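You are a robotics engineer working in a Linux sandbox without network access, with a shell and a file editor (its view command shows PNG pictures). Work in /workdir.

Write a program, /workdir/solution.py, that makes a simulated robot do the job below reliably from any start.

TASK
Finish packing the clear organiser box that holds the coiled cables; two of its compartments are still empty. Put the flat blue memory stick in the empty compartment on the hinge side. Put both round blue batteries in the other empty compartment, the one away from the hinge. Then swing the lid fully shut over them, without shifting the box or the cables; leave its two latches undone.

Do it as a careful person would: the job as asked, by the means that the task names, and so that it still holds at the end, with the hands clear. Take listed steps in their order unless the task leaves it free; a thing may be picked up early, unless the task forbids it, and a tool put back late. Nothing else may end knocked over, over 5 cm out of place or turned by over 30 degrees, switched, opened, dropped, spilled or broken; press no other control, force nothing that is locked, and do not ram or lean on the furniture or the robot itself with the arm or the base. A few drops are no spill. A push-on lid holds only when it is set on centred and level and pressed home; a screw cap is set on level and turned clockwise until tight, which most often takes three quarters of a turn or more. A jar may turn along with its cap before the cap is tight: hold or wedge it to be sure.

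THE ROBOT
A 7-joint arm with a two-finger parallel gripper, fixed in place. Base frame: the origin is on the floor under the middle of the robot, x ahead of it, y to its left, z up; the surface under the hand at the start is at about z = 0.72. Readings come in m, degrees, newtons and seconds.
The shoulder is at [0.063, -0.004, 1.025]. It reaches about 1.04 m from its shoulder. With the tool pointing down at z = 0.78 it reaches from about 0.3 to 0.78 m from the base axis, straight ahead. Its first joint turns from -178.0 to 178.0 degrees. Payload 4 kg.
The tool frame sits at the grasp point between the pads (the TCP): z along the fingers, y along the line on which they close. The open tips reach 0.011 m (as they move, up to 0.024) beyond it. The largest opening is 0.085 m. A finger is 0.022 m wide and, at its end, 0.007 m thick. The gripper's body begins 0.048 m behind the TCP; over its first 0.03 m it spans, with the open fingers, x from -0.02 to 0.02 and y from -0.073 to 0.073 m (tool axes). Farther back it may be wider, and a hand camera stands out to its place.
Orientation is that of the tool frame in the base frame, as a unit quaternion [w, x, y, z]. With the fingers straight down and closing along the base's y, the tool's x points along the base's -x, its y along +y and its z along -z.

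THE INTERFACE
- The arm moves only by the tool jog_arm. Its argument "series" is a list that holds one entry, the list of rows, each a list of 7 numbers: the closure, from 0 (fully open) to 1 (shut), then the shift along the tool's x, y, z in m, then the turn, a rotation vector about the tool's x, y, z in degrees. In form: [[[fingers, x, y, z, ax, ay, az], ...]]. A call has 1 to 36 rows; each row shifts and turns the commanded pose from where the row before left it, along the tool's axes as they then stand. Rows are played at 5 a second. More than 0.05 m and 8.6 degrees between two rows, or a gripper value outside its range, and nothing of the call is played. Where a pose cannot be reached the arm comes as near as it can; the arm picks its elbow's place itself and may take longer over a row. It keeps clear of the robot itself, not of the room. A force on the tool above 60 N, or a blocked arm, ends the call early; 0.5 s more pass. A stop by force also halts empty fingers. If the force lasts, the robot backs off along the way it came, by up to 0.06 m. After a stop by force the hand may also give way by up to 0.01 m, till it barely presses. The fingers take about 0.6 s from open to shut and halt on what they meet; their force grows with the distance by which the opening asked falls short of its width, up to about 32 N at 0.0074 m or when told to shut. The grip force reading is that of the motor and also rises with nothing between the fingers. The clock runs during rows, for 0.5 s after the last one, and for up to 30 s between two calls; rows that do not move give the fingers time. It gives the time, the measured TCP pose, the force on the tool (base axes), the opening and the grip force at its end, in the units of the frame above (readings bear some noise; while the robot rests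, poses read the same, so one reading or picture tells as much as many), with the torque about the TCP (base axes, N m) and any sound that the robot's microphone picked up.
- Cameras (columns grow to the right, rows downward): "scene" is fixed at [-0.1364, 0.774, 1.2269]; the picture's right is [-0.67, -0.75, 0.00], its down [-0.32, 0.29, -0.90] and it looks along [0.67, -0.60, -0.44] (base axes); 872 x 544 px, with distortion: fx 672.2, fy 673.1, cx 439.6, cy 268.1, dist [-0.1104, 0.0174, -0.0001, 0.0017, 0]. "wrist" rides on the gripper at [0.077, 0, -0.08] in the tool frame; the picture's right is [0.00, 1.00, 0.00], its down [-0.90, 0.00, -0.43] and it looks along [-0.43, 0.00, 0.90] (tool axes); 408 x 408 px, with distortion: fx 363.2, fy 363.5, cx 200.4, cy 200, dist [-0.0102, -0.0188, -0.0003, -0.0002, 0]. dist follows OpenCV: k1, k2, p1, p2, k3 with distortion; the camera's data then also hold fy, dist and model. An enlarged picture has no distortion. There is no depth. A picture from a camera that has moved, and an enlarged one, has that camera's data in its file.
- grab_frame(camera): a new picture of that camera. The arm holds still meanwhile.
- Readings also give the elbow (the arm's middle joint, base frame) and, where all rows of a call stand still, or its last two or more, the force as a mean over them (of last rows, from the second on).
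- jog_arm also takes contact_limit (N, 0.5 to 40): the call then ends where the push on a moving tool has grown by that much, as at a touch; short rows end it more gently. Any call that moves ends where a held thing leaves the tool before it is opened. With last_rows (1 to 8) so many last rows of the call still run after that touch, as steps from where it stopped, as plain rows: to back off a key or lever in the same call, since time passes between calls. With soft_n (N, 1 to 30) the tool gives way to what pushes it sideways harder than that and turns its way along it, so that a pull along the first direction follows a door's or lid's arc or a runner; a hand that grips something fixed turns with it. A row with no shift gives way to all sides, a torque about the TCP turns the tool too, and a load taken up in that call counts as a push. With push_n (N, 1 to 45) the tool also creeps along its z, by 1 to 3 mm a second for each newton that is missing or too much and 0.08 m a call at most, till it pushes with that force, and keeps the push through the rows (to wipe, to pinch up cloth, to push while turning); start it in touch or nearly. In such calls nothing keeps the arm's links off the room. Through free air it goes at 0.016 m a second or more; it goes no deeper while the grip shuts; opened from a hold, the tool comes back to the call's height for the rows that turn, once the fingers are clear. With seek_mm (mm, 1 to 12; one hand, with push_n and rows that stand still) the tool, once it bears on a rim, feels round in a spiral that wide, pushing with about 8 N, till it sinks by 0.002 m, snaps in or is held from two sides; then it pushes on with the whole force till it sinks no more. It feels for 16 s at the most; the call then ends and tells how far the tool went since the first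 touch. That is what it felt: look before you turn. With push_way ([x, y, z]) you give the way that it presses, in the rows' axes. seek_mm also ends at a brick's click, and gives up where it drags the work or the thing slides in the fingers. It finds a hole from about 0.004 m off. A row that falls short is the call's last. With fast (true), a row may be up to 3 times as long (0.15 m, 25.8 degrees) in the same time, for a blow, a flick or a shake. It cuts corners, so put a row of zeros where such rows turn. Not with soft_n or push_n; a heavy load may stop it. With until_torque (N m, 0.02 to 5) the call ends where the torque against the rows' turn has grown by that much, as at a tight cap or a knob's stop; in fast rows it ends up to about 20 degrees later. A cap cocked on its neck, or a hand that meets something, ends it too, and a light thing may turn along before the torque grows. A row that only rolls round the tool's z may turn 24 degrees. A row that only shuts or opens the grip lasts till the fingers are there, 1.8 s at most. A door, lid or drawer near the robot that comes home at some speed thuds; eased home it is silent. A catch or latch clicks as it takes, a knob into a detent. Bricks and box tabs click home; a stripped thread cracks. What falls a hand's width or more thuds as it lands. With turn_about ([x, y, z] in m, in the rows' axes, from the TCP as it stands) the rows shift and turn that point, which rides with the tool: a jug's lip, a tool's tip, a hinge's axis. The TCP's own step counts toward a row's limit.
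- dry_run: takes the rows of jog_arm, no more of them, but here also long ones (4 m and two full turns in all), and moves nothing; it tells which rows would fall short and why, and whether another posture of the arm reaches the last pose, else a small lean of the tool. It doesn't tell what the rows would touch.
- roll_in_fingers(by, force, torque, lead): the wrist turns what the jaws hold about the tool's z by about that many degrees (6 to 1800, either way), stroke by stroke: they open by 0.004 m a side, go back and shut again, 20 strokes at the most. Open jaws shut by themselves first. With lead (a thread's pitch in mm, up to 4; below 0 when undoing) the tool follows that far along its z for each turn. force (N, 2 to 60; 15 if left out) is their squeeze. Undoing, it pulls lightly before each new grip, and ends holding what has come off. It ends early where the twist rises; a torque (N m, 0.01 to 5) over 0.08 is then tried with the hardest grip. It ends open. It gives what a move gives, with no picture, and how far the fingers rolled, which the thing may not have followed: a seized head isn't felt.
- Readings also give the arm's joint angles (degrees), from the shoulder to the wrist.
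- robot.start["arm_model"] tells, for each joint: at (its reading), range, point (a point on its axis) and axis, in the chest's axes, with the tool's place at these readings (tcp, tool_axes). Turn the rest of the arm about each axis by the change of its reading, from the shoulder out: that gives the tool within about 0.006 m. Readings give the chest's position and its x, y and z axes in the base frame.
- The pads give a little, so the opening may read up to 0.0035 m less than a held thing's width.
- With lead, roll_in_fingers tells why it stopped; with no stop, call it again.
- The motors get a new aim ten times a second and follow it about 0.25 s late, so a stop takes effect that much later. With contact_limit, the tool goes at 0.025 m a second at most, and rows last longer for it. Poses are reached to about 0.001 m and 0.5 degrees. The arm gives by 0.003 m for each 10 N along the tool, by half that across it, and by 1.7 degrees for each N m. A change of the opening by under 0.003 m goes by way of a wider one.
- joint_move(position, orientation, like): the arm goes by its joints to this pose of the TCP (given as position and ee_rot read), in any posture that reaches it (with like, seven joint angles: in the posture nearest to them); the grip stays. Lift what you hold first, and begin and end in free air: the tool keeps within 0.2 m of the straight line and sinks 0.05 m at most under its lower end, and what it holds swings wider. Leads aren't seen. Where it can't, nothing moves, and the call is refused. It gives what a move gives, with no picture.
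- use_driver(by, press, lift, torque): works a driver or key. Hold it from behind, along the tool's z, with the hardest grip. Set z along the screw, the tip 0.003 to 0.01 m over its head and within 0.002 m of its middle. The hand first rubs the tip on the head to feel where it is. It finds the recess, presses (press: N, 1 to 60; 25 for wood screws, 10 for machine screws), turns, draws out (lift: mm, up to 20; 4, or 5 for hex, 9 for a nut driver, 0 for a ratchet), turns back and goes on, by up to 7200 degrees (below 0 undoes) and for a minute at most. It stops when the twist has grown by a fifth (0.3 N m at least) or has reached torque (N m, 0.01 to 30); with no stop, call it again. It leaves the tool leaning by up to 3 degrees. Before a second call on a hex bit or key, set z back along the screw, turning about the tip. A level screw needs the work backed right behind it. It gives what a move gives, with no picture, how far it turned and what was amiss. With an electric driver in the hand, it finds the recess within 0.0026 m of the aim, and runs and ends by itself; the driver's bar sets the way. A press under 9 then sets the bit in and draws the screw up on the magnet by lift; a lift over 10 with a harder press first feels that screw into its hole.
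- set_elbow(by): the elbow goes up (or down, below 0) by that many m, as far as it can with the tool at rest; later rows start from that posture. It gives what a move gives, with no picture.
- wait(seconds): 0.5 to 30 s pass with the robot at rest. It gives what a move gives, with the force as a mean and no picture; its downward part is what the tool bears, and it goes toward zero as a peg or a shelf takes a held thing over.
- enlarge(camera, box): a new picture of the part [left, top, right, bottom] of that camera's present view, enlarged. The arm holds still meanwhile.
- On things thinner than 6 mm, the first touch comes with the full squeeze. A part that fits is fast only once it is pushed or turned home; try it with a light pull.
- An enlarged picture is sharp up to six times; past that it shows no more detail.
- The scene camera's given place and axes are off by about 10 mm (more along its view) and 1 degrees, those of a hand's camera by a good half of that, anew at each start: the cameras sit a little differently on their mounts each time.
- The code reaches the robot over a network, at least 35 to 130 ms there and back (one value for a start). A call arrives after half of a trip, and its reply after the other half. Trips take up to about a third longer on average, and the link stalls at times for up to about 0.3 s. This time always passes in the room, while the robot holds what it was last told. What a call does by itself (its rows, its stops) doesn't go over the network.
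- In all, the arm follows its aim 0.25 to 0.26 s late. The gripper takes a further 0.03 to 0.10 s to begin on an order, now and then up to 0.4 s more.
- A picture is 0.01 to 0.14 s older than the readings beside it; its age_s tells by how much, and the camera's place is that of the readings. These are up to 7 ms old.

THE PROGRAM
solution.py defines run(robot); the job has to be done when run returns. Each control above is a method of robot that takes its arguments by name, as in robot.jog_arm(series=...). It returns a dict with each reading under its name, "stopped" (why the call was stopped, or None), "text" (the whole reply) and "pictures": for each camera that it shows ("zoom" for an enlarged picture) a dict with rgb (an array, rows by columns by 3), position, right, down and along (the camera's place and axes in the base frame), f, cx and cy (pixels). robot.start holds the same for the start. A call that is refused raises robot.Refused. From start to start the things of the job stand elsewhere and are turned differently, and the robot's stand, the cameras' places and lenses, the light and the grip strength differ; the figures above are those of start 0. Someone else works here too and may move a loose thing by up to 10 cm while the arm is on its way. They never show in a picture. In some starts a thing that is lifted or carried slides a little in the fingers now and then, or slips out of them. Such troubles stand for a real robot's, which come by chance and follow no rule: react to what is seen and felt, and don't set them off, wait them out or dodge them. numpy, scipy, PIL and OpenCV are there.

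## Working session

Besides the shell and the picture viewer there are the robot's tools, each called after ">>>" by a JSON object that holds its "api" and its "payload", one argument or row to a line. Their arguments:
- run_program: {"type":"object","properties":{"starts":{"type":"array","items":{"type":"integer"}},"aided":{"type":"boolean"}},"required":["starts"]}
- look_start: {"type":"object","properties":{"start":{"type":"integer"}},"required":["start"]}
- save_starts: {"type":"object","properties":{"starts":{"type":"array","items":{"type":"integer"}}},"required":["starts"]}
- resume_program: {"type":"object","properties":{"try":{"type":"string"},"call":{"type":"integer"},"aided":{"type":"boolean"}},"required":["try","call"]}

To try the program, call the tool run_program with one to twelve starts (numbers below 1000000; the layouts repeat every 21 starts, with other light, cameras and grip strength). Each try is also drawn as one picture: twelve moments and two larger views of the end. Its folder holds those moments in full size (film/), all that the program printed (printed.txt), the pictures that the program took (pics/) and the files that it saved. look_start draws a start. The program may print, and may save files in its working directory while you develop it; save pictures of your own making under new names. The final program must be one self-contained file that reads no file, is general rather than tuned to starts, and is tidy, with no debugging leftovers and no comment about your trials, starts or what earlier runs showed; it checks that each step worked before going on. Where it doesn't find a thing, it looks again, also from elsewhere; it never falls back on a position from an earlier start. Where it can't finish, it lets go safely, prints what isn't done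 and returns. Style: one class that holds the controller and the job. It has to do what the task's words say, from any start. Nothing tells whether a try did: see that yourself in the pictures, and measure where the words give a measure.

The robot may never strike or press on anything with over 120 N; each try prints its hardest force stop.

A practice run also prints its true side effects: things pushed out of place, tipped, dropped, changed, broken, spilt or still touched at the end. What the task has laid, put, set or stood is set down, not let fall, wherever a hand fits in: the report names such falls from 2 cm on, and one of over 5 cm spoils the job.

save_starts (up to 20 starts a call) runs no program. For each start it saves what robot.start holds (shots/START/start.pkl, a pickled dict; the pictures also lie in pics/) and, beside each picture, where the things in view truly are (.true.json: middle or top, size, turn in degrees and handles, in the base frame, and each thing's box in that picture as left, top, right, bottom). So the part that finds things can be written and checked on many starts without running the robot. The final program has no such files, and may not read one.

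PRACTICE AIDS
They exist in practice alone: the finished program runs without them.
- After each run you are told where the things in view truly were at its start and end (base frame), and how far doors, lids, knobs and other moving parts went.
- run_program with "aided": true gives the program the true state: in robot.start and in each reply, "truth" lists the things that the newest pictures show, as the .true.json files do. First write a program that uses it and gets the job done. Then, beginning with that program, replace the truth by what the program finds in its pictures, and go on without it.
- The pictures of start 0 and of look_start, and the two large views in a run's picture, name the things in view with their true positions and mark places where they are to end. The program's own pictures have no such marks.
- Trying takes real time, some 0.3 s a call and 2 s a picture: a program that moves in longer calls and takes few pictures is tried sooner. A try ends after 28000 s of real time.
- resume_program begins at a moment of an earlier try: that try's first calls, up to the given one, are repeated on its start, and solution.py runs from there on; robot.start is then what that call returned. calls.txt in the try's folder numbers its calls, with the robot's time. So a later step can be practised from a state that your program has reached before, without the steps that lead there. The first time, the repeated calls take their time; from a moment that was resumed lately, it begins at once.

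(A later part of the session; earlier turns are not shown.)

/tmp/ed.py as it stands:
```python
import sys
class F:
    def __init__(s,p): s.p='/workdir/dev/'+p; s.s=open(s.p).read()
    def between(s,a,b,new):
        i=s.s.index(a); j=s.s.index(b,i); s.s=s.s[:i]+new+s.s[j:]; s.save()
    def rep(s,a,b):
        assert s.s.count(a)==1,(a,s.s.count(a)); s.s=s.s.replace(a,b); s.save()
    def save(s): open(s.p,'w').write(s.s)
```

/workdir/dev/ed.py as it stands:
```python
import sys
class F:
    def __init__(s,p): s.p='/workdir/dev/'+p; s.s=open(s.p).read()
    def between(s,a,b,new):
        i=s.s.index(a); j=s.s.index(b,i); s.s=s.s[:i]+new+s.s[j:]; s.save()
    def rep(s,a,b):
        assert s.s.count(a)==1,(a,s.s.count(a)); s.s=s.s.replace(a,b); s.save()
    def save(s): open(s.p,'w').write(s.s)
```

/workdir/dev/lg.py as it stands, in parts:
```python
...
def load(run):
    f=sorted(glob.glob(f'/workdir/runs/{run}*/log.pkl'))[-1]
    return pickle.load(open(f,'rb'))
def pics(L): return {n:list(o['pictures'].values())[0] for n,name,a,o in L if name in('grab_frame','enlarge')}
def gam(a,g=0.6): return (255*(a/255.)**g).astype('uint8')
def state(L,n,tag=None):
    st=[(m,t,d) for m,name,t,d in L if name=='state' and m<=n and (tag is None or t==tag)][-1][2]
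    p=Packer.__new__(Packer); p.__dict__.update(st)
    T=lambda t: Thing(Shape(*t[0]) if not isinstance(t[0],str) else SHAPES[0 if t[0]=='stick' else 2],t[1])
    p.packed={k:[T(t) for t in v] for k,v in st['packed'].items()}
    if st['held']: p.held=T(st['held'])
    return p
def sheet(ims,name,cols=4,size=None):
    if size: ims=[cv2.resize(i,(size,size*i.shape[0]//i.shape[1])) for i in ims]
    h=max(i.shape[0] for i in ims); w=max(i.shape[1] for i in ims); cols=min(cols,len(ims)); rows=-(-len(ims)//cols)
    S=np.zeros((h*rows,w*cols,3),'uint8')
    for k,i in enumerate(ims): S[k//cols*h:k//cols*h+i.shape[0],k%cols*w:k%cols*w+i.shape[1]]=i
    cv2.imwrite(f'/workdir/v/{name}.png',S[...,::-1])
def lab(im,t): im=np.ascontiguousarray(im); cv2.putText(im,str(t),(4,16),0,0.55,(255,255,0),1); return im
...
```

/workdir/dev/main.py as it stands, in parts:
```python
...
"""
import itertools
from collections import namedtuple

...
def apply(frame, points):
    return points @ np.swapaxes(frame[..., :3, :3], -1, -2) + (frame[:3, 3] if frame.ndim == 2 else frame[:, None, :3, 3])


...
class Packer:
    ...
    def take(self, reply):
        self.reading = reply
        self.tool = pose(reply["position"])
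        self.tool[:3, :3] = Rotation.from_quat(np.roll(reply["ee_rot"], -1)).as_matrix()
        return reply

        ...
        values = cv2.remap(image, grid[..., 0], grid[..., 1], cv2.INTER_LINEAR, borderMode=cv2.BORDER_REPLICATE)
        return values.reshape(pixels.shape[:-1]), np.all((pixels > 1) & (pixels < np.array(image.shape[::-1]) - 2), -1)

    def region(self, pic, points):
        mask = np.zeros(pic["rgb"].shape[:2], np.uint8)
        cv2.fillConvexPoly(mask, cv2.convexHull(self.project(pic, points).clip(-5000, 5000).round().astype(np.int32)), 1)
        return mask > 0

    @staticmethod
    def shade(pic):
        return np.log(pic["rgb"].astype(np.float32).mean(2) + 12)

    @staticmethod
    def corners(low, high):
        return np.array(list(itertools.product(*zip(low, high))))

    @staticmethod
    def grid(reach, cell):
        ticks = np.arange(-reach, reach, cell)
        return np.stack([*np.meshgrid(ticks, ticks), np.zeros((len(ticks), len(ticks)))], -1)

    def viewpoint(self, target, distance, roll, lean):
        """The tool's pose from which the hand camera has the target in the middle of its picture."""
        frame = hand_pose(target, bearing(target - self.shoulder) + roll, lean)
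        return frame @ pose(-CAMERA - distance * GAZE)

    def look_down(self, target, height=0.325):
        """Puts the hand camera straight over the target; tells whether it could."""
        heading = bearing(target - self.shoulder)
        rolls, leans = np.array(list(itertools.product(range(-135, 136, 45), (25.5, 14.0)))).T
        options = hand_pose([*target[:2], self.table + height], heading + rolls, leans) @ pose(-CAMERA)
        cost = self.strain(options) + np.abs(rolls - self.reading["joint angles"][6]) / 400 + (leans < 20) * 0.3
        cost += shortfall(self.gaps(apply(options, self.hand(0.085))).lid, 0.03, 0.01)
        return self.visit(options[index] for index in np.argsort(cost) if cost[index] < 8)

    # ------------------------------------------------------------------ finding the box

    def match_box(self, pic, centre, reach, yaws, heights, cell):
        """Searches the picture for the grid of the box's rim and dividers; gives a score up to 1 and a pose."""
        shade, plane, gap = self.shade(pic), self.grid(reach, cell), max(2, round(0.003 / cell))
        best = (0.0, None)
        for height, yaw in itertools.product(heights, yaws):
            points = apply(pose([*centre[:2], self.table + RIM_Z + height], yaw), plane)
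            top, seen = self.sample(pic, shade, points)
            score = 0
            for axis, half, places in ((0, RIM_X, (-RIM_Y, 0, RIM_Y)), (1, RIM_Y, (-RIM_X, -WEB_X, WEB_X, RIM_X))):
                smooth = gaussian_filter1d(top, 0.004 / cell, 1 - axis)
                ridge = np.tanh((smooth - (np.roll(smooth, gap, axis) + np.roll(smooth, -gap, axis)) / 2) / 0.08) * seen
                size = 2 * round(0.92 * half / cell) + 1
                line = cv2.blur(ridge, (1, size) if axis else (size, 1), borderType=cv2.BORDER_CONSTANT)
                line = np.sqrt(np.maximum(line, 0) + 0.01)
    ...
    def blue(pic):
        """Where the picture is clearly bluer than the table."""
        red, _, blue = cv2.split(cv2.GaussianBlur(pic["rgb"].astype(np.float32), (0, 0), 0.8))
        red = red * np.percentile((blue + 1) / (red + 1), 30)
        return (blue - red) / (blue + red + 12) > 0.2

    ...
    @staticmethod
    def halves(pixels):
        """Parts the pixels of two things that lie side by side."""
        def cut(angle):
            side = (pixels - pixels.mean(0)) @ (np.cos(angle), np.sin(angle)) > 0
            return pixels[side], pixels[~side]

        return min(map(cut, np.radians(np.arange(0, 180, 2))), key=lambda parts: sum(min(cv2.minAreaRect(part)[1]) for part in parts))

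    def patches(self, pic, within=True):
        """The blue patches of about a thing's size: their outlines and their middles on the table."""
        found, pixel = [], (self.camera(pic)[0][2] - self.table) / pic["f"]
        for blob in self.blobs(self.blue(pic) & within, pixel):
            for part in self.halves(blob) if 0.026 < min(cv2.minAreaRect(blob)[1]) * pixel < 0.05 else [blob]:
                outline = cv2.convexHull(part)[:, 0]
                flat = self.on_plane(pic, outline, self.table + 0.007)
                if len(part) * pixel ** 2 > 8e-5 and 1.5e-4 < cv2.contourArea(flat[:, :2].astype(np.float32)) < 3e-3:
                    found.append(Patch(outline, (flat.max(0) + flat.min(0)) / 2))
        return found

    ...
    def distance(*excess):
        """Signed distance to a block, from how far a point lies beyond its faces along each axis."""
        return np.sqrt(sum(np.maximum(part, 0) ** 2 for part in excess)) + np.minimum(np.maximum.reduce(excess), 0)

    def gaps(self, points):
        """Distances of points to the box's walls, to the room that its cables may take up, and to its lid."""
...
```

>>> {"api": "run_program", "payload": {
  "starts": [39,58,61,42,43,47,48,50],
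  "aided": true
}}

```text
start 39: the program ran to its end; ended at 373 s after 238 calls; force stops 0; side effects: none; picture: runs/024_start39/film.png
truly, at the start (base frame, m): usb stick middle [0.405, 0.453, 0.724], turned 114.0 degrees; organiser box back right compartment top [0.25, 0.597, 0.722], turned 0.0 degrees; aa battery middle [0.394, 0.646, 0.727], turned 160.0 degrees; organiser box front right compartment top [0.25, 0.534, 0.722], turned 0.0 degrees; aa battery middle [0.677, 0.426, 0.727], turned 142.0 degrees; organiser box lid middle [0.183, 0.635, 0.813], turned to 88.1 degrees (shut 0.0, open 200.0); front left coiled white cable wide plug middle [0.115, 0.518, 0.734], turned 122.0 degrees; front left coiled white cable small plug middle [0.098, 0.551, 0.734], turned 118.0 degrees; front left coiled white cable middle [0.118, 0.536, 0.727]; back left coiled white cable small plug middle [0.103, 0.579, 0.733], turned -137.0 degrees; coiled ivory cable small plug middle [0.193, 0.509, 0.735], turned -92.0 degrees; coiled ivory cable middle [0.18, 0.532, 0.727]; back left coiled white cable wide plug middle [0.134, 0.593, 0.734], turned -151.0 degrees; back left coiled white cable middle [0.114, 0.598, 0.727]; coiled ivory cable wide plug middle [0.186, 0.55, 0.734], turned -65.0 degrees; clear organiser box middle [0.183, 0.563, 0.733], turned 0.0 degrees
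truly, at the end (base frame, m): usb stick middle [0.253, 0.597, 0.727], turned 132.0 degrees; organiser box back right compartment top [0.25, 0.597, 0.722], turned 0.0 degrees; aa battery middle [0.249, 0.548, 0.729], turned 180.0 degrees; organiser box front right compartment top [0.25, 0.534, 0.722], turned 0.0 degrees; aa battery middle [0.249, 0.531, 0.729], turned 175.0 degrees; organiser box lid middle [0.183, 0.565, 0.753], turned to -0.0 degrees (shut 0.0, open 200.0); left organiser box latch middle [0.127, 0.491, 0.75], turned to 88.0 degrees (shut 0.0, open 110.0); right organiser box latch middle [0.239, 0.492, 0.75], turned to 88.0 degrees (shut 0.0, open 110.0); coiled ivory cable small plug middle [0.194, 0.509, 0.735], turned -92.0 degrees; coiled ivory cable wide plug middle [0.186, 0.55, 0.734], turned -64.0 degrees; coiled ivory cable middle [0.18, 0.532, 0.727]; back middle coiled white cable wide plug middle [0.189, 0.584, 0.734], turned 132.0 degrees; clear organiser box middle [0.183, 0.563, 0.733], turned 0.0 degrees; front left coiled white cable wide plug middle [0.116, 0.519, 0.734], turned 123.0 degrees; front left coiled white cable middle [0.118, 0.535, 0.727]; back middle coiled white cable small plug middle [0.164, 0.609, 0.736], turned 129.0 degrees
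truly, parts that move: organiser box lid turns from 0 (shut) to 200 (open) degrees: 88.1 at the start, -0 to 88.1 on the way, -0 at the end; right organiser box latch turns from 0 (shut) to 110 (open) degrees: 88 at the start, 88 to 88 on the way, 88 at the end; left organiser box latch turns from 0 (shut) to 110 (open) degrees: 88 at the start, 88 to 88 on the way, 88 at the end; right bench drawer slides from 0 (shut) to 360 (open) mm: 0 at the start, 0 to 0 on the way, 0 at the end
The stick and both batteries are packed and the lid is shut.

start 58: the program ran to its end; ended at 377 s after 233 calls; force stops 0; side effects: none; picture: runs/024_start58/film.png
truly, at the start (base frame, m): usb stick middle [0.53, 0.32, 0.724], turned -171.0 degrees; organiser box back right compartment top [0.145, 0.597, 0.722], turned 0.0 degrees; aa battery middle [0.337, 0.5, 0.727], turned -52.0 degrees; organiser box front right compartment top [0.145, 0.534, 0.722], turned 0.0 degrees; aa battery middle [0.536, 0.465, 0.727], turned -158.0 degrees; organiser box lid middle [0.078, 0.635, 0.813], turned to 87.7 degrees (shut 0.0, open 200.0); right organiser box latch middle [0.134, 0.629, 0.887], turned to 88.0 degrees (shut 0.0, open 110.0); front left coiled white cable wide plug middle [0.01, 0.518, 0.734], turned 120.0 degrees; coiled ivory cable small plug middle [0.089, 0.509, 0.733], turned -91.0 degrees; front left coiled white cable small plug middle [-0.007, 0.552, 0.734], turned 117.0 degrees; front left coiled white cable middle [0.013, 0.535, 0.727]; coiled ivory cable wide plug middle [0.084, 0.552, 0.735], turned -70.0 degrees; coiled ivory cable middle [0.075, 0.533, 0.727]; back left coiled white cable small plug middle [-0.002, 0.579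, 0.733], turned -136.0 degrees; back left coiled white cable wide plug middle [0.029, 0.593, 0.734], turned -150.0 degrees; clear organiser box middle [0.078, 0.563, 0.733], turned 0.0 degrees
truly, at the end (base frame, m): usb stick middle [0.148, 0.596, 0.727], turned 133.0 degrees; organiser box back right compartment top [0.145, 0.598, 0.722], turned 0.0 degrees; aa battery middle [0.145, 0.554, 0.729], turned -3.0 degrees; organiser box front right compartment top [0.145, 0.535, 0.722], turned 0.0 degrees; aa battery middle [0.141, 0.517, 0.729], turned 177.0 degrees; organiser box lid middle [0.078, 0.566, 0.753], turned to -0.0 degrees (shut 0.0, open 200.0); right organiser box latch middle [0.134, 0.492, 0.75], turned to 88.0 degrees (shut 0.0, open 110.0); left organiser box latch middle [0.022, 0.492, 0.75], turned to 88.0 degrees (shut 0.0, open 110.0); coiled ivory cable small plug middle [0.089, 0.51, 0.733], turned -91.0 degrees; coiled ivory cable wide plug middle [0.084, 0.552, 0.734], turned -69.0 degrees; coiled ivory cable middle [0.075, 0.533, 0.727]; back middle coiled white cable wide plug middle [0.085, 0.585, 0.734], turned 133.0 degrees; clear organiser box middle [0.078, 0.564, 0.733], turned 0.0 degrees; front left coiled white cable wide plug middle [0.01, 0.519, 0.734], turned 120.0 degrees; back middle coiled white cable small plug middle [0.059, 0.61, 0.738], turned 130.0 degrees; front left coiled white cable middle [0.013, 0.536, 0.727]
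truly, parts that move: organiser box lid turns from 0 (shut) to 200 (open) degrees: 87.7 at the start, -0 to 87.8 on the way, -0 at the end; right organiser box latch turns from 0 (shut) to 110 (open) degrees: 88 at the start, 88 to 88 on the way, 88 at the end; left organiser box latch turns from 0 (shut) to 110 (open) degrees: 88 at the start, 88 to 88 on the way, 88 at the end; right bench drawer slides from 0 (shut) to 360 (open) mm: 0 at the start, 0 to 0 on the way, 0 at the end
The stick and both batteries are packed and the lid is shut.

start 61: the program ran to its end; ended at 379 s after 234 calls; force stops 0; side effects: none; picture: runs/024_start61/film.png
truly, at the start (base frame, m): usb stick middle [0.482, 0.394, 0.724], turned 104.0 degrees; organiser box back right compartment top [0.127, 0.596, 0.722], turned 0.0 degrees; aa battery middle [0.413, 0.59, 0.727], turned 148.0 degrees; organiser box front right compartment top [0.127, 0.533, 0.722], turned 0.0 degrees; aa battery middle [0.219, 0.47, 0.727], turned 179.0 degrees; organiser box lid middle [0.06, 0.635, 0.813], turned to 87.8 degrees (shut 0.0, open 200.0); front left coiled white cable wide plug middle [-0.008, 0.518, 0.734], turned 123.0 degrees; front left coiled white cable small plug middle [-0.025, 0.551, 0.734], turned 117.0 degrees; front left coiled white cable middle [-0.004, 0.536, 0.727]; back left coiled white cable small plug middle [-0.021, 0.579, 0.734], turned -139.0 degrees; back left coiled white cable wide plug middle [0.01, 0.596, 0.734], turned -146.0 degrees; back left coiled white cable middle [-0.009, 0.598, 0.727]; coiled ivory cable small plug middle [0.071, 0.509, 0.735], turned -92.0 degrees; coiled ivory cable middle [0.057, 0.532, 0.728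]; coiled ivory cable wide plug middle [0.065, 0.551, 0.734], turned -66.0 degrees; clear organiser box middle [0.06, 0.563, 0.733], turned 0.0 degrees
truly, at the end (base frame, m): usb stick middle [0.128, 0.598, 0.727], turned -43.0 degrees; organiser box back right compartment top [0.128, 0.597, 0.722], turned 0.0 degrees; aa battery middle [0.126, 0.512, 0.729], turned -180.0 degrees; organiser box front right compartment top [0.128, 0.534, 0.722], turned 0.0 degrees; aa battery middle [0.128, 0.538, 0.729], turned -180.0 degrees; organiser box lid middle [0.061, 0.565, 0.753], turned to -0.0 degrees (shut 0.0, open 200.0); left organiser box latch middle [0.005, 0.491, 0.75], turned to 88.0 degrees (shut 0.0, open 110.0); right organiser box latch middle [0.117, 0.492, 0.75], turned to 88.0 degrees (shut 0.0, open 110.0); coiled ivory cable small plug middle [0.071, 0.509, 0.735], turned -92.0 degrees; coiled ivory cable wide plug middle [0.065, 0.551, 0.734], turned -66.0 degrees; coiled ivory cable middle [0.058, 0.532, 0.727]; back middle coiled white cable wide plug middle [0.064, 0.583, 0.734], turned 131.0 degrees; clear organiser box middle [0.061, 0.563, 0.733], turned 0.0 degrees; front left coiled white cable wide plug middle [-0.006, 0.519, 0.733], turned 124.0 degrees; front left coiled white cable middle [-0.004, 0.535, 0.727]; front left coiled white cable small plug middle [-0.024, 0.556, 0.734], turned 104.0 degrees
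truly, parts that move: organiser box lid turns from 0 (shut) to 200 (open) degrees: 87.8 at the start, -0 to 88.1 on the way, -0 at the end; right organiser box latch turns from 0 (shut) to 110 (open) degrees: 88 at the start, 88 to 88 on the way, 88 at the end; left organiser box latch turns from 0 (shut) to 110 (open) degrees: 88 at the start, 88 to 88 on the way, 88 at the end
The stick and both batteries are packed and the lid is shut.

start 42: the program ran to its end; ended at 327 s after 198 calls; force stops 0; side effects: none; picture: runs/024_start42/film.png
truly, at the start (base frame, m): usb stick middle [0.31, 0.378, 0.724], turned -145.0 degrees; organiser box back right compartment top [0.413, 0.501, 0.722], turned -45.0 degrees; aa battery middle [0.448, 0.305, 0.727], turned -39.0 degrees; organiser box front right compartment top [0.369, 0.457, 0.722], turned -45.0 degrees; aa battery middle [0.651, 0.091, 0.727], turned -74.0 degrees; organiser box lid middle [0.393, 0.576, 0.813], turned to 87.8 degrees (shut 0.0, open 200.0); left organiser box latch middle [0.349, 0.611, 0.887], turned to 88.0 degrees (shut 0.0, open 110.0); front left coiled white cable wide plug middle [0.262, 0.541, 0.734], turned 75.0 degrees; front left coiled white cable middle [0.277, 0.551, 0.727]; coiled ivory cable small plug middle [0.311, 0.479, 0.733], turned -136.0 degrees; front left coiled white cable small plug middle [0.273, 0.576, 0.734], turned 74.0 degrees; marker pen middle [0.28, 0.321, 0.729], turned -45.0 degrees; coiled ivory cable middle [0.319, 0.505, 0.727]; back left coiled white cable small plug middle [0.297, 0.592, 0.733], turned 179.0 degrees; coiled ivory cable wide plug middle [0.339, 0.512, 0.734], turned -115.0 degrees; clear organiser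 box middle [0.342, 0.525, 0.733], turned -45.0 degrees
truly, at the end (base frame, m): usb stick middle [0.413, 0.502, 0.727], turned 2.0 degrees; organiser box back right compartment top [0.413, 0.501, 0.722], turned -45.0 degrees; aa battery middle [0.375, 0.461, 0.729], turned -46.0 degrees; organiser box front right compartment top [0.369, 0.457, 0.722], turned -45.0 degrees; aa battery middle [0.358, 0.442, 0.729], turned -45.0 degrees; organiser box lid middle [0.343, 0.526, 0.753], turned to -0.0 degrees (shut 0.0, open 200.0); right organiser box latch middle [0.331, 0.435, 0.75], turned to 88.0 degrees (shut 0.0, open 110.0); left organiser box latch middle [0.252, 0.514, 0.75], turned to 88.0 degrees (shut 0.0, open 110.0); coiled ivory cable small plug middle [0.311, 0.479, 0.733], turned -136.0 degrees; coiled ivory cable wide plug middle [0.339, 0.512, 0.734], turned -115.0 degrees; back middle coiled white cable wide plug middle [0.375, 0.524, 0.741], turned 141.0 degrees; coiled ivory cable middle [0.319, 0.505, 0.727]; clear organiser box middle [0.342, 0.525, 0.733], turned -45.0 degrees; front left coiled white cable wide plug middle [0.262, 0.541, 0.734], turned 77.0 degrees; front left coiled white cable middle [0.277, 0.551, 0.727]; back left coiled white cable wide plug middle [0.328, 0.581, 0.734], turned 165.0 degrees
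truly, parts that move: organiser box lid turns from 0 (shut) to 200 (open) degrees: 87.8 at the start, -0 to 87.8 on the way, -0 at the end; left organiser box latch turns from 0 (shut) to 110 (open) degrees: 88 at the start, 88 to 88 on the way, 88 at the end; right organiser box latch turns from 0 (shut) to 110 (open) degrees: 88 at the start, 88 to 88 on the way, 88 at the end; right bench drawer slides from 0 (shut) to 360 (open) mm: 0 at the start, 0 to 0 on the way, 0 at the end
The stick and both batteries are packed and the lid is shut.

start 43: the program ran to its end; ended at 417 s after 322 calls; force stops 0; side effects: none; picture: runs/024_start43/film.png
truly, at the start (base frame, m): usb stick middle [0.607, 0.372, 0.724], turned -152.0 degrees; organiser box back right compartment top [0.228, 0.547, 0.722], turned 0.0 degrees; aa battery middle [0.366, 0.404, 0.727], turned -161.0 degrees; organiser box front right compartment top [0.228, 0.484, 0.722], turned 0.0 degrees; aa battery middle [0.512, 0.429, 0.727], turned 33.0 degrees; organiser box lid middle [0.161, 0.585, 0.813], turned to 87.8 degrees (shut 0.0, open 200.0); marker pen middle [0.261, 0.325, 0.729], turned 0.0 degrees; right organiser box latch middle [0.217, 0.579, 0.887], turned to 88.0 degrees (shut 0.0, open 110.0)
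truly, at the end (base frame, m): usb stick middle [0.227, 0.547, 0.727], turned -131.0 degrees; organiser box back right compartment top [0.228, 0.547, 0.722], turned 0.0 degrees; aa battery middle [0.226, 0.498, 0.729], turned 179.0 degrees; organiser box front right compartment top [0.228, 0.484, 0.722], turned 0.0 degrees; aa battery middle [0.228, 0.483, 0.729], turned 0.0 degrees; organiser box lid middle [0.161, 0.585, 0.813], turned to 87.8 degrees (shut 0.0, open 200.0)
truly, parts that move: organiser box lid turns from 0 (shut) to 200 (open) degrees: 87.8 at the start, 87.8 to 87.8 on the way, 87.8 at the end; right organiser box latch turns from 0 (shut) to 110 (open) degrees: 88 at the start, 88 to 88 on the way, 88 at the end; left organiser box latch turns from 0 (shut) to 110 (open) degrees: 88 at the start, 88 to 88 on the way, 88 at the end
Stopped: no further battery was found. Not done: packing a battery, shutting the lid.

start 47: the program ran to its end; ended at 261 s after 187 calls; force stops 0; side effects: none; picture: runs/024_start47/film.png
truly, at the start (base frame, m): usb stick middle [0.417, 0.361, 0.724], turned -131.0 degrees; organiser box back right compartment top [0.123, 0.596, 0.722], turned 0.0 degrees; aa battery middle [0.122, 0.683, 0.727], turned -84.0 degrees; organiser box front right compartment top [0.123, 0.533, 0.722], turned 0.0 degrees; aa battery middle [0.49, 0.352, 0.727], turned -76.0 degrees; organiser box lid middle [0.056, 0.635, 0.813], turned to 87.9 degrees (shut 0.0, open 200.0); marker pen middle [0.156, 0.375, 0.729], turned 0.0 degrees
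truly, at the end (base frame, m): usb stick middle [0.123, 0.597, 0.727], turned 132.0 degrees; organiser box back right compartment top [0.123, 0.596, 0.722], turned 0.0 degrees; aa battery middle [0.106, 0.682, 0.727], turned -85.0 degrees; organiser box front right compartment top [0.123, 0.533, 0.722], turned 0.0 degrees; aa battery middle [0.49, 0.352, 0.727], turned -76.0 degrees; organiser box lid middle [0.056, 0.646, 0.812], turned to 97.2 degrees (shut 0.0, open 200.0); right organiser box latch middle [0.112, 0.644, 0.878], turned to -0.0 degrees (shut 0.0, open 110.0); left organiser box latch middle [0.0, 0.652, 0.885], turned to 88.0 degrees (shut 0.0, open 110.0); back middle coiled white cable small plug middle [0.037, 0.61, 0.74], turned 128.0 degrees; back middle coiled white cable wide plug middle [0.061, 0.583, 0.734], turned 131.0 degrees; back middle coiled white cable middle [0.058, 0.599, 0.727]; back left coiled white cable wide plug middle [0.007, 0.593, 0.734], turned -151.0 degrees; coiled ivory cable wide plug middle [0.061, 0.551, 0.734], turned -68.0 degrees; clear organiser box middle [0.056, 0.563, 0.733], turned 0.0 degrees; back left coiled white cable middle [-0.013, 0.598, 0.727]; back left coiled white cable small plug middle [-0.024, 0.579, 0.733], turned -137.0 degrees
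truly, parts that move: organiser box lid turns from 0 (shut) to 200 (open) degrees: 87.9 at the start, 87.9 to 97.7 on the way, 97.2 at the end; right organiser box latch turns from 0 (shut) to 110 (open) degrees: 88 at the start, -0 to 88 on the way, -0 at the end; left organiser box latch turns from 0 (shut) to 110 (open) degrees: 88 at the start, 88 to 88 on the way, 88 at the end
Stopped: the battery lies where the hand cannot take it. Not done: packing a battery, packing a battery, shutting the lid.

start 48: the program ran to its end; ended at 322 s after 210 calls; force stops 0; side effects: none; picture: runs/024_start48/film.png
truly, at the start (base frame, m): usb stick middle [0.639, 0.359, 0.724], turned -139.0 degrees; organiser box back right compartment top [0.267, 0.527, 0.722], turned 0.0 degrees; aa battery middle [0.353, 0.378, 0.727], turned -129.0 degrees; organiser box front right compartment top [0.267, 0.464, 0.722], turned 0.0 degrees; aa battery middle [0.585, 0.561, 0.727], turned -118.0 degrees; organiser box lid middle [0.2, 0.565, 0.813], turned to 87.7 degrees (shut 0.0, open 200.0); front left coiled white cable small plug middle [0.115, 0.479, 0.734], turned 122.0 degrees; front left coiled white cable wide plug middle [0.133, 0.449, 0.734], turned 123.0 degrees; back left coiled white cable small plug middle [0.119, 0.509, 0.736], turned -140.0 degrees; front left coiled white cable middle [0.135, 0.466, 0.727]; back left coiled white cable wide plug middle [0.148, 0.528, 0.738], turned -140.0 degrees; back left coiled white cable middle [0.13, 0.528, 0.728]; coiled ivory cable small plug middle [0.209, 0.439, 0.736], turned -94.0 degrees; coiled ivory cable middle [0.198, 0.463, 0.727]; coiled ivory cable wide plug middle [0.205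, 0.481, 0.734], turned -68.0 degrees; back middle coiled white cable small plug middle [0.18, 0.538, 0.734], turned 131.0 degrees
truly, at the end (base frame, m): usb stick middle [0.264, 0.529, 0.727], turned -135.0 degrees; organiser box back right compartment top [0.267, 0.527, 0.722], turned 0.0 degrees; aa battery middle [0.267, 0.475, 0.729], turned 177.0 degrees; organiser box front right compartment top [0.267, 0.464, 0.722], turned 0.0 degrees; aa battery middle [0.266, 0.456, 0.729], turned 174.0 degrees; organiser box lid middle [0.2, 0.495, 0.753], turned to -0.0 degrees (shut 0.0, open 200.0); left organiser box latch middle [0.144, 0.422, 0.75], turned to 88.0 degrees (shut 0.0, open 110.0); right organiser box latch middle [0.256, 0.422, 0.75], turned to 88.0 degrees (shut 0.0, open 110.0); coiled ivory cable small plug middle [0.209, 0.44, 0.735], turned -94.0 degrees; coiled ivory cable wide plug middle [0.205, 0.481, 0.734], turned -67.0 degrees; coiled ivory cable middle [0.198, 0.463, 0.727]; back middle coiled white cable wide plug middle [0.203, 0.513, 0.734], turned 130.0 degrees; front left coiled white cable wide plug middle [0.133, 0.449, 0.734], turned 124.0 degrees; clear organiser box middle [0.2, 0.494, 0.733], turned 0.0 degrees; front left coiled white cable middle [0.135, 0.466, 0.727]; back left coiled white cable wide plug middle [0.148, 0.529, 0.737], turned -140.0 degrees
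truly, parts that move: organiser box lid turns from 0 (shut) to 200 (open) degrees: 87.7 at the start, -0 to 87.7 on the way, -0 at the end; right organiser box latch turns from 0 (shut) to 110 (open) degrees: 88 at the start, 88 to 88 on the way, 88 at the end; left organiser box latch turns from 0 (shut) to 110 (open) degrees: 88 at the start, 88 to 88 on the way, 88 at the end; right bench drawer slides from 0 (shut) to 360 (open) mm: 0 at the start, 0 to 0 on the way, 0 at the end
The stick and both batteries are packed and the lid is shut.

start 50: the program ran to its end; ended at 354 s after 240 calls; force stops 0; side effects: none; picture: runs/024_start50/film.png
truly, at the start (base frame, m): usb stick middle [0.285, 0.392, 0.724], turned 79.0 degrees; organiser box back right compartment top [0.267, 0.56, 0.722], turned 0.0 degrees; aa battery middle [0.386, 0.438, 0.727], turned 163.0 degrees; organiser box front right compartment top [0.267, 0.497, 0.722], turned 0.0 degrees; aa battery middle [0.725, 0.515, 0.727], turned -147.0 degrees; organiser box lid middle [0.2, 0.598, 0.813], turned to 87.6 degrees (shut 0.0, open 200.0); left organiser box latch middle [0.144, 0.592, 0.887], turned to 88.0 degrees (shut 0.0, open 110.0); right organiser box latch middle [0.256, 0.592, 0.887], turned to 88.0 degrees (shut 0.0, open 110.0); front left coiled white cable wide plug middle [0.133, 0.481, 0.733], turned 121.0 degrees; front left coiled white cable small plug middle [0.116, 0.519, 0.734], turned 106.0 degrees; front left coiled white cable middle [0.135, 0.499, 0.727]; back left coiled white cable small plug middle [0.12, 0.542, 0.734], turned -137.0 degrees; coiled ivory cable small plug middle [0.212, 0.472, 0.733], turned -90.0 degrees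; back left coiled white cable wide plug middle [0.151, 0.558, 0.735], turned -150.0 degrees; coiled ivory cable wide plug middle [0.207, 0.515, 0.734], turned -69.0 degrees; coiled ivory cable middle [0.198, 0.496, 0.727]
truly, at the end (base frame, m): usb stick middle [0.269, 0.563, 0.727], turned -45.0 degrees; organiser box back right compartment top [0.267, 0.56, 0.722], turned 0.0 degrees; aa battery middle [0.268, 0.511, 0.729], turned 177.0 degrees; organiser box front right compartment top [0.268, 0.497, 0.722], turned 0.0 degrees; aa battery middle [0.265, 0.48, 0.729], turned 174.0 degrees; organiser box lid middle [0.201, 0.528, 0.753], turned to -0.0 degrees (shut 0.0, open 200.0); right organiser box latch middle [0.257, 0.455, 0.75], turned to 88.0 degrees (shut 0.0, open 110.0); left organiser box latch middle [0.145, 0.455, 0.75], turned to 88.0 degrees (shut 0.0, open 110.0); coiled ivory cable small plug middle [0.212, 0.472, 0.733], turned -90.0 degrees; coiled ivory cable wide plug middle [0.207, 0.515, 0.734], turned -69.0 degrees; coiled ivory cable middle [0.198, 0.496, 0.727]; back middle coiled white cable wide plug middle [0.205, 0.547, 0.734], turned 130.0 degrees; clear organiser box middle [0.201, 0.527, 0.733], turned 0.0 degrees; front left coiled white cable wide plug middle [0.133, 0.482, 0.733], turned 122.0 degrees; back middle coiled white cable small plug middle [0.181, 0.57, 0.738], turned 133.0 degrees; front left coiled white cable middle [0.135, 0.499, 0.727]
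truly, parts that move: organiser box lid turns from 0 (shut) to 200 (open) degrees: 87.6 at the start, -0 to 87.7 on the way, -0 at the end; left organiser box latch turns from 0 (shut) to 110 (open) degrees: 88 at the start, 88 to 88 on the way, 88 at the end; right organiser box latch turns from 0 (shut) to 110 (open) degrees: 88 at the start, 88 to 88 on the way, 88 at the end; right bench drawer slides from 0 (shut) to 360 (open) mm: 0 at the start, 0 to 0 on the way, 0 at the end
The stick and both batteries are packed and the lid is shut.
```

```bash
cd /workdir; python3 dev/odd.py 024 2>&1 | grep -vE "^  go" | cut -c1-420
```

```text
== 024_start39 moved  ends [0.5, 0.5, 0.2] inspects 4
  [51] STOP stopped in row 18: the held thing left the tool; the commanded pose is now the measured one | [216] thud
== 024_start42 moved  ends [1.4, 0.6, 0.6] inspects 3
  [176] thud
== 024_start43 moved  ends [0.7, 0.3, 1.0] inspects 9
  [176] WRONG stick [0.08,0.02] [-6,8.6,-9.6] | [176] ODD identify [2.3,2.9,4.7,2,1.8,3.3] (('stick',0.058,0.009),[222.7,487.4,741.4],[173.7,-1.2,-24.6]) | [185] ODD identify [2.3,3,4.5,2,1.8,3.4] None | [193] ODD identify [2.3,3.1,4.5,2.1,1.8,3.4] None | [201] ODD identify [2.3,3,4.5,2,1.8,3.4] None | [201] inspect [226.9,483.4] None | [201] survey ((0.58,),) | [215] ODD identify [2.3,3,4.5,2,1.8,3.4] None | [223] O
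== 024_start47 moved  ends [0.8] inspects 8
  [50] NOT THERE | [50] PICK False 0.0312 [39.5,60.7,-14.6,63.6,13,79.3,-5] t 74.2 | [114] PICK False 0.0276 [74.6,70.1,-19.4,34.9,7.2,79.4,12.9] t 160.0 | [140] STOP stopped in row 1: the held thing left the tool; the commanded pose is now the measured one | [141] PICK False 0.022 [75.7,78.1,9.4,26.5,-31.5,86.3,-152.1] t 198.0 | [157] click,click | [157] PICK False 0.0267 [81.6,65.8,-14.4,42.7,13.4,72.8,3.9] t 226.0
== 024_start48 moved 187 ends [1.3, 0.6, 1.6] inspects 5
  [188] thud
== 024_start50 moved 237 ends [3.0, 1.4, 0.3] inspects 4
  [50] STOP stopped in row 32: the held thing left the tool; the commanded pose is now the measured one | [86]   ends [-0.1,-3] true-est [0.7,0.2,-0.6] tilt 6 est -1 | [86]   fit 1 stick [0.8,0,-1.4] [0,3.9,0] misfit 0.1 SLID | [147] survey ((0.58,),) | [218] thud
== 024_start58 moved 126 ends [1.4, 0.9, 0.4] inspects 6
  [89] WEAK stick [0.24,0.16] [0.3,0.1,1.5] | [137] WEAK stick [0.24,0.17] [-0.1,0.3,1.5] | [152] NOT THERE | [152] PICK False 0.0275 [47.7,55,-17.3,85.1,68.8,43.5,94.8] t 243.3 | [197] WEAK stick [0.27,0.2] [-0.2,0.1,1.4] | [212] thud
== 024_start61 moved 143,187,211,231 ends [4.7, 0.8, 22.7] inspects 6
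  [62] NOT THERE | [62] PICK False 0.0306 [45.3,63.3,-17.1,58,32.5,78,37.1] t 90.5 | [92]   ends [1.3,-4.7] true-est [1.5,-0.5,-0.6] tilt 5 est -1 | [92]   fit 1 stick [1.3,0,-2.9] [0,4.1,0] misfit 0.1 SLID | [180]   ends [0.9,-22.7] true-est [0.2,-0.7,-0.3] tilt 7 est 0 | [211] thud
024_start39 [51 LOST usb after 6s at [0.32, 0.565, 0.724] tilt 0] {'cable': 2, 'box': 0, 'pen': 0} F2
024_start42 {'cable': 1, 'pen': 0, 'box': 0} F3
024_start43 {'pen': 0, 'cable': 1, 'box': 0} F5
024_start47 {'pen': 0, 'cable': 1, 'box': 0} F3
024_start48 {'cable': 1, 'box': 1, 'pen': 0} F3
024_start50 [50 LOST usb after 9s at [0.335, 0.534, 0.724] tilt 0] {'cable': 1, 'box': 1, 'pen': 0} F2
024_start58 {'cable': 2, 'box': 1, 'pen': 0} F2
024_start61 {'cable': 5, 'box': 1, 'pen': 0} F2
```

```bash
cd /workdir; grep -vE "lower False|  metal|fit_box" runs/024_start43/dbg.txt | sed -n '/battery/,$p' | tail -32 | sed -e 's/, /,/g' | cut -c1-190; echo; grep -vE "lower False|  metal|fit_box" runs/024_start47/dbg.txt | tail -36 | sed -e 's/, /,/g' | cut -c1-190
```

```text
[140]   fit 2 battery [0.4,-0.0,0.1] [0.1,0.0,0.0] misfit 0.7 
[140] inspect [517.7,432.6] ('battery',([350.2,-86.4,7.5],[-147.5,-0.0,0.0]))
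[140] grasp [11.6,-4.5,21.2] [2.5,11.7,-167.7] 27.3 n 29 t 27.1
[147]   fit 1 battery [-1.8,0.9,-0.6] [-0.5,-0.6,0.0] misfit 0.3 
[154]   lower True [-0.1,-0.1,2.6] 0.027
[157] PICK True 0.0139 [36.4,54.8,-29.2,78.8,50.9,54.0,128.4] t 238.2
[159]   ends [-0.1,1.0] true-est [-0.6,0.0,-0.6] tilt 15 est 12
[159] release 1.8 ([68.3,-36.1,18.4],[180.0,-12.0,2.9]) gaps [4.3,27.5,4.4]
[164] let go False [68.9,-36.1,20.3] true-est [-1.4,-0.3,-0.6] tilt 15 est 12
[176]   fit 2 stick [-0.3,0.1,0.0] [-0.1,0.0,-0.0] misfit 0.2 
[176] WRONG stick [0.08,0.02] [-6.0,8.6,-9.6]
[176] ODD identify [2.3,2.9,4.7,2.0,1.8,3.3] (('stick',0.058,0.009),[222.7,487.4,741.4],[173.7,-1.2,-24.6])
[176]   fit 2 battery [0.4,0.2,0.1] [-0.6,-0.0,0.0] misfit 0.5 
[176] STOCK {'stick': [([65.8,31.5,6.6],[-131.3,-0.0,0.0])],'battery': [([65.8,-16.9,9.3],[-0.7,0.0,-0.0])]}
[185] ODD identify [2.3,3.0,4.5,2.0,1.8,3.4] None
[193] ODD identify [2.3,3.1,4.5,2.1,1.8,3.4] None
[201] ODD identify [2.3,3.0,4.5,2.0,1.8,3.4] None
[201] inspect [226.9,483.4] None
[201] survey ((0.58,),)
[215] ODD identify [2.3,3.0,4.5,2.0,1.8,3.4] None
[223] ODD identify [2.4,3.3,4.8,2.0,1.8,3.4] None
[231] ODD identify [2.3,3.0,4.5,2.0,1.8,3.4] None
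[231] inspect [228.2,482.7] None
[243] survey ((0.7,0.42),)
[260] ODD identify [2.3,3.0,4.5,2.1,1.8,3.4] None
[268] ODD identify [2.3,3.2,4.7,2.0,1.8,3.4] None
[268] inspect [247.6,547.4] None
[277] ODD identify [2.3,3.0,4.5,2.1,1.8,3.4] None
[285] ODD identify [2.3,3.0,4.5,2.0,1.8,3.4] None
[293] ODD identify [2.3,3.0,4.5,2.1,1.8,3.5] None
[293] inspect [226.5,483.6] None
[320] PUT BACK

[64] inspect [421.0,366.8] ('stick',([386.5,-141.3,4.5],[-134.9,-0.0,0.0]))
[64] grasp [-1.9,-0.0,22.1] [180.0,22.0,180.0] 31.0 n 12 t 2.0
[70]   fit 1 stick [0.3,0.4,-0.3] [0.1,0.1,0.0] misfit 0.2 
[76]   lower True [0.6,0.6,2.8] 0.0306
[79] PICK True 0.018 [45.6,69.1,-6.0,39.8,4.2,93.3,-4.1] t 107.7
[81]   ends [-0.5,-0.8] true-est [-0.9,0.2,-0.2] tilt 6 est 4
[81] release 0.1 ([66.0,31.4,8.6],[131.7,-4.5,-2.2]) gaps [4.5,10.5,4.2]
[88] let go False [67.2,30.9,10.9] true-est [-0.1,0.5,-0.4] tilt 6 est 4
[100]   fit 2 stick [0.0,0.2,-0.0] [0.1,-0.0,-0.0] misfit 0.2 
[100] STOCK {'stick': [([66.6,31.9,6.3],[132.0,-0.0,0.0])],'battery': []}
[109]   fit 2 battery [-0.2,0.1,0.1] [0.3,0.0,0.0] misfit 0.6 
[109] inspect [122.0,678.0] ('battery',([65.7,118.1,7.1],[96.3,0.0,0.0]))
[109] grasp [-7.0,-4.1,19.4] [0.0,-0.0,-168.0] 27.3 n 12 t 9.3
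[114]   lower True [-1.4,0.4,21.3] 0.0276
[114] PICK False 0.0276 [74.6,70.1,-19.4,34.9,7.2,79.4,12.9] t 160.0
[125]   fit 2 battery [-0.0,-0.1,0.1] [-0.2,0.0,-0.0] misfit 0.7 
[125] inspect [122.0,678.1] ('battery',([65.9,118.1,7.1],[95.7,0.0,-0.0]))
[125] grasp [-7.0,-9.2,20.6] [180.0,0.0,156.0] 22.3 n 12 t 6.8
[138]   lower True [0.1,-0.3,4.3] 0.0225
[140] STOP stopped in row 1: the held thing left the tool; the commanded pose is now the measured one
[141] PICK False 0.022 [75.7,78.1,9.4,26.5,-31.5,86.3,-152.1] t 198.0
[152]   fit 2 battery [-0.2,-0.1,0.1] [-0.0,0.0,0.0] misfit 0.6 
[152] inspect [122.2,678.1] ('battery',([49.4,117.2,7.1],[95.6,0.0,-0.0]))
[152] grasp [-0.0,-9.2,20.6] [180.0,0.0,156.0] 22.3 n 12 t 8.3
[157] SOUND ['heard: click,click']
[157]   lower True [-1.6,1.6,22.9] 0.0267
[157] PICK False 0.0267 [81.6,65.8,-14.4,42.7,13.4,72.8,3.9] t 226.0
[168]   fit 2 battery [0.1,-0.1,0.1] [-0.3,0.0,0.0] misfit 0.7 
[168] inspect [105.4,677.5] ('battery',([49.7,117.2,7.1],[95.1,0.0,-0.0]))
[168] grasp [-2.4,4.5,21.2] [-2.5,11.7,167.7] 27.3 n 12 t 4.9
[169] dry would fall short: row 13,14,15,16 (row 13: joint 4 at its end (1 is at the shoulder); short by 0.03 m and 0.0 degrees; another posture of the arm reaches the
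[174]   lower True [0.5,1.3,22.8] 0.0268
[174] PICK False 0.0268 [82.2,65.5,-12.2,42.9,11.8,72.5,4.3] t 248.6
[185]   fit 2 battery [-0.1,-0.1,0.1] [-0.4,0.0,0.0] misfit 0.7 
[185] inspect [105.6,677.2] ('battery',([49.8,117.2,7.1],[95.0,0.0,0.0]))
[185] PUT BACK
```

```bash
cd /workdir; python3 - <<'EOF'
import sys; sys.path.insert(0,'dev')
from lg import *
L=load('024_start43'); P=pics(L); p=state(L,176)
ims=[]
for n in [n for n in P if 170<=n<=186 and P[n]['f']>400]:
    im=gam(P[n]['rgb']).copy()
    im[p.blue(P[n])&(np.indices(im.shape[:2]).sum(0)%4==0)]=(255,0,255)
    for pa in p.patches(P[n]): cv2.polylines(im,[pa.outline.astype(np.int32)],True,(0,255,0),1)
    ims.append(lab(im,n))
sheet(ims,'s',4)
EOF
```

```text
(no output)
```

View /workdir/v/s.png

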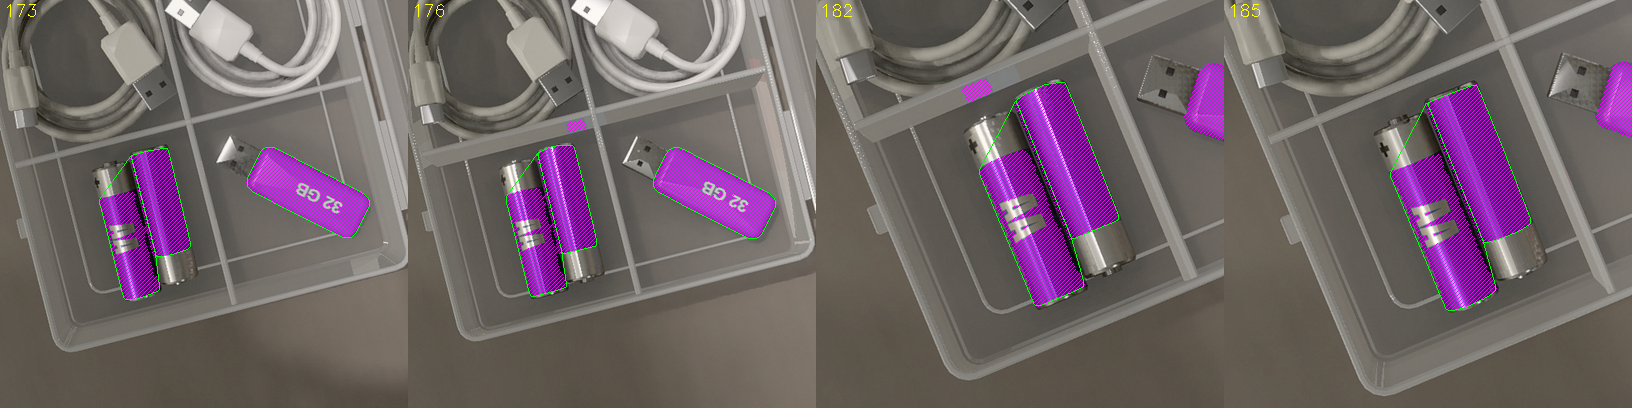

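```bash
cd /workdir/dev; cp main.py main_v3.py; cat > /tmp/e.py <<'EOF'
from ed import F
m=F('main.py')
m.between("    def halves(pixels):","    def patches(self",'''    def halves(pixels, pixel):
        """Parts the pixels of two things that touch, by the straight cut that leaves the slimmest parts."""
        def cut(points, angle, offset):
            side = (points - middle) @ (np.cos(angle), np.sin(angle)) * pixel - offset
            return points[side > 0.0004], points[side < -0.0004]

        def bulk(line):
            return sum(min(cv2.minAreaRect(part)[1]) ** 2 + cv2.contourArea(cv2.convexHull(part)) if len(part) else np.inf
                       for part in cut(few, *line))

        middle, few = pixels.mean(0), pixels[::len(pixels) // 1500 + 1]
        return cut(pixels, *min(itertools.product(np.radians(np.arange(0, 180, 2)), np.arange(-0.008, 0.0081, 0.0008)), key=bulk))

''')
m.rep("self.halves(blob) if 0.026 <","self.halves(blob, pixel) if 0.024 <")
m.between("    @staticmethod\n    def tip(width):","    @staticmethod\n    def distance(",'''    @staticmethod
    def tip(width):
        """How far the fingertips reach beyond the TCP at this opening."""
        return np.sqrt(0.0575 ** 2 - (width / 2 - 0.0057) ** 2) - 0.0332

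    @staticmethod
    def along(chain):
        """Points on a chain of straight lines, so close that the lid cannot pass between them."""
        return np.vstack([np.linspace(a, b, 1 + int(np.linalg.norm(np.subtract(a, b)) / 0.008), endpoint=False)
                          for a, b in zip(chain, chain[1:])])

    def prism(self, outline, half):
        """Points on the edges of a part with this outline in the tool's x and z, and this half width."""
        sides = [self.along([(x, y, z) for x, z in outline + outline[:1]]) for y in (-half, half)]
        return np.vstack(sides + [self.along([(x, -half, z), (x, half, z)])[1:] for x, z in outline])

    @functools.cache
    def hand(self, width):
        """Points on the outside of the hand at this opening, in the tool's frame."""
        half, tip = width / 2, self.tip(width)
        pad = [(0.011, half, 0), (0.011, half + 0.0065, 0), (0.011, half + 0.0065, 0.037), (0.014, half + 0.012, 0.04),
               (0.0175, half + 0.013, 0.062), (0.02, 0.022, 0.115)]
        back = [(0, half + 0.0065, 0), (0.009, half + 0.0115, 0.0065), (0.009, half + 0.013, 0.01), (0.009, half + 0.013, 0.037),
                (0.009, half + 0.03, 0.045), (0.007, 0.066, 0.092), (0.012, 0.042, 0.11)]
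        fingers = [(x * i, y * j, tip - height) for chain in (pad, back) for x, y, height in self.along(chain)
                   for i in (-1, 1) for j in (-1, 1)]
        z, turn = np.linspace(-0.094, -0.2, 150), np.arange(150) * 2.4
        radius = np.interp(-z, (0.094, 0.14, 0.2), (0.039, 0.04, 0.047))
        wrist = np.column_stack([radius * np.cos(turn), radius * np.sin(turn), z])
        block = self.prism([(-0.033, -0.084), (-0.054, -0.084), (-0.054, -0.126)], 0.018)
        camera = self.prism([(0.05, -0.105), (0.064, -0.096), (0.087, -0.085), (0.097, -0.107)], 0.013)
        bracket = self.prism([(0.04, -0.141), (0.079, -0.141), (0.079, -0.164)], 0.046)
        return np.vstack([fingers, wrist, block, camera, bracket])

''')
m.rep("import itertools\n","import functools\nimport itertools\n")
EOF
PYTHONPATH=. python3 /tmp/e.py; grep grasp ../runs/019_start5/dbg.txt; cat > /tmp/t.py <<'EOF'
import sys,time; sys.path.insert(0,'/workdir/dev')
from lg import *
import main_v3
L=load('024_start47')
for n in (114,140,157,174):
    p=state(L,n+3,'picked') if n!=140 else state(L,141,'picked')
    o=[o for k,name,a,o in L if name=='jog_arm' and k==(138 if n==140 else n)][0]; p.take(o)
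    H=p.hand(o['grip_width']); old=main_v3.Packer.hand(p,o['grip_width'])
    g=p.gaps(apply(p.tool,H)).lid; print(n,len(H),len(old),'old',p.gaps(apply(p.tool,old)).lid.min().round(4),'new',g.min().round(4),H[g.argmin()].round(3),apply(np.linalg.inv(p.box),apply(p.tool,H[g.argmin()])).round(3))
for n,name,a,o in L:
    if name!='state' and 108<=n<=176:
        for t in o.get('truth',[]):
            if t['name']=='organiser box lid':
                v=(t['centre'],{k:x for k,x in t.items() if k not in('name','centre','box','size','yaw')})
                if v[0]!=globals().get('w'): print(n,v[0]); w=v[0]
EOF
python3 /tmp/t.py
```

```text
[37] grasp [-1.9, -0.0, 22.1] [180.0, 22.0, 180.0] 31.0 n 12 t 2.2
[55] grasp [-1.9, -0.0, 22.1] [180.0, 22.0, 180.0] 31.0 n 12 t 1.6
[100] grasp [-7.0, -9.2, 20.6] [180.0, 0.0, 156.0] 27.3 n 12 t 3.5
[142] grasp [-16.0, -4.6, 21.7] [-4.8, -21.5, -167.1] 27.3 n 39 t 11.7
114 451 224 old 0.0014 new -0.0035 [-0.047 -0.018 -0.084] [0.073 0.065 0.164]
140 451 224 old 0.0048 new 0.0022 [ 0.048  0.046 -0.141] [0.096 0.065 0.176]
157 451 224 old -0.0001 new -0.0037 [-0.047 -0.018 -0.084] [0.035 0.064 0.161]
174 451 224 old 0.0002 new -0.0035 [-0.047 -0.018 -0.084] [0.037 0.064 0.161]
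108 [0.056, 0.635, 0.813]
156 [0.056, 0.638, 0.813]
157 [0.056, 0.646, 0.812]
```

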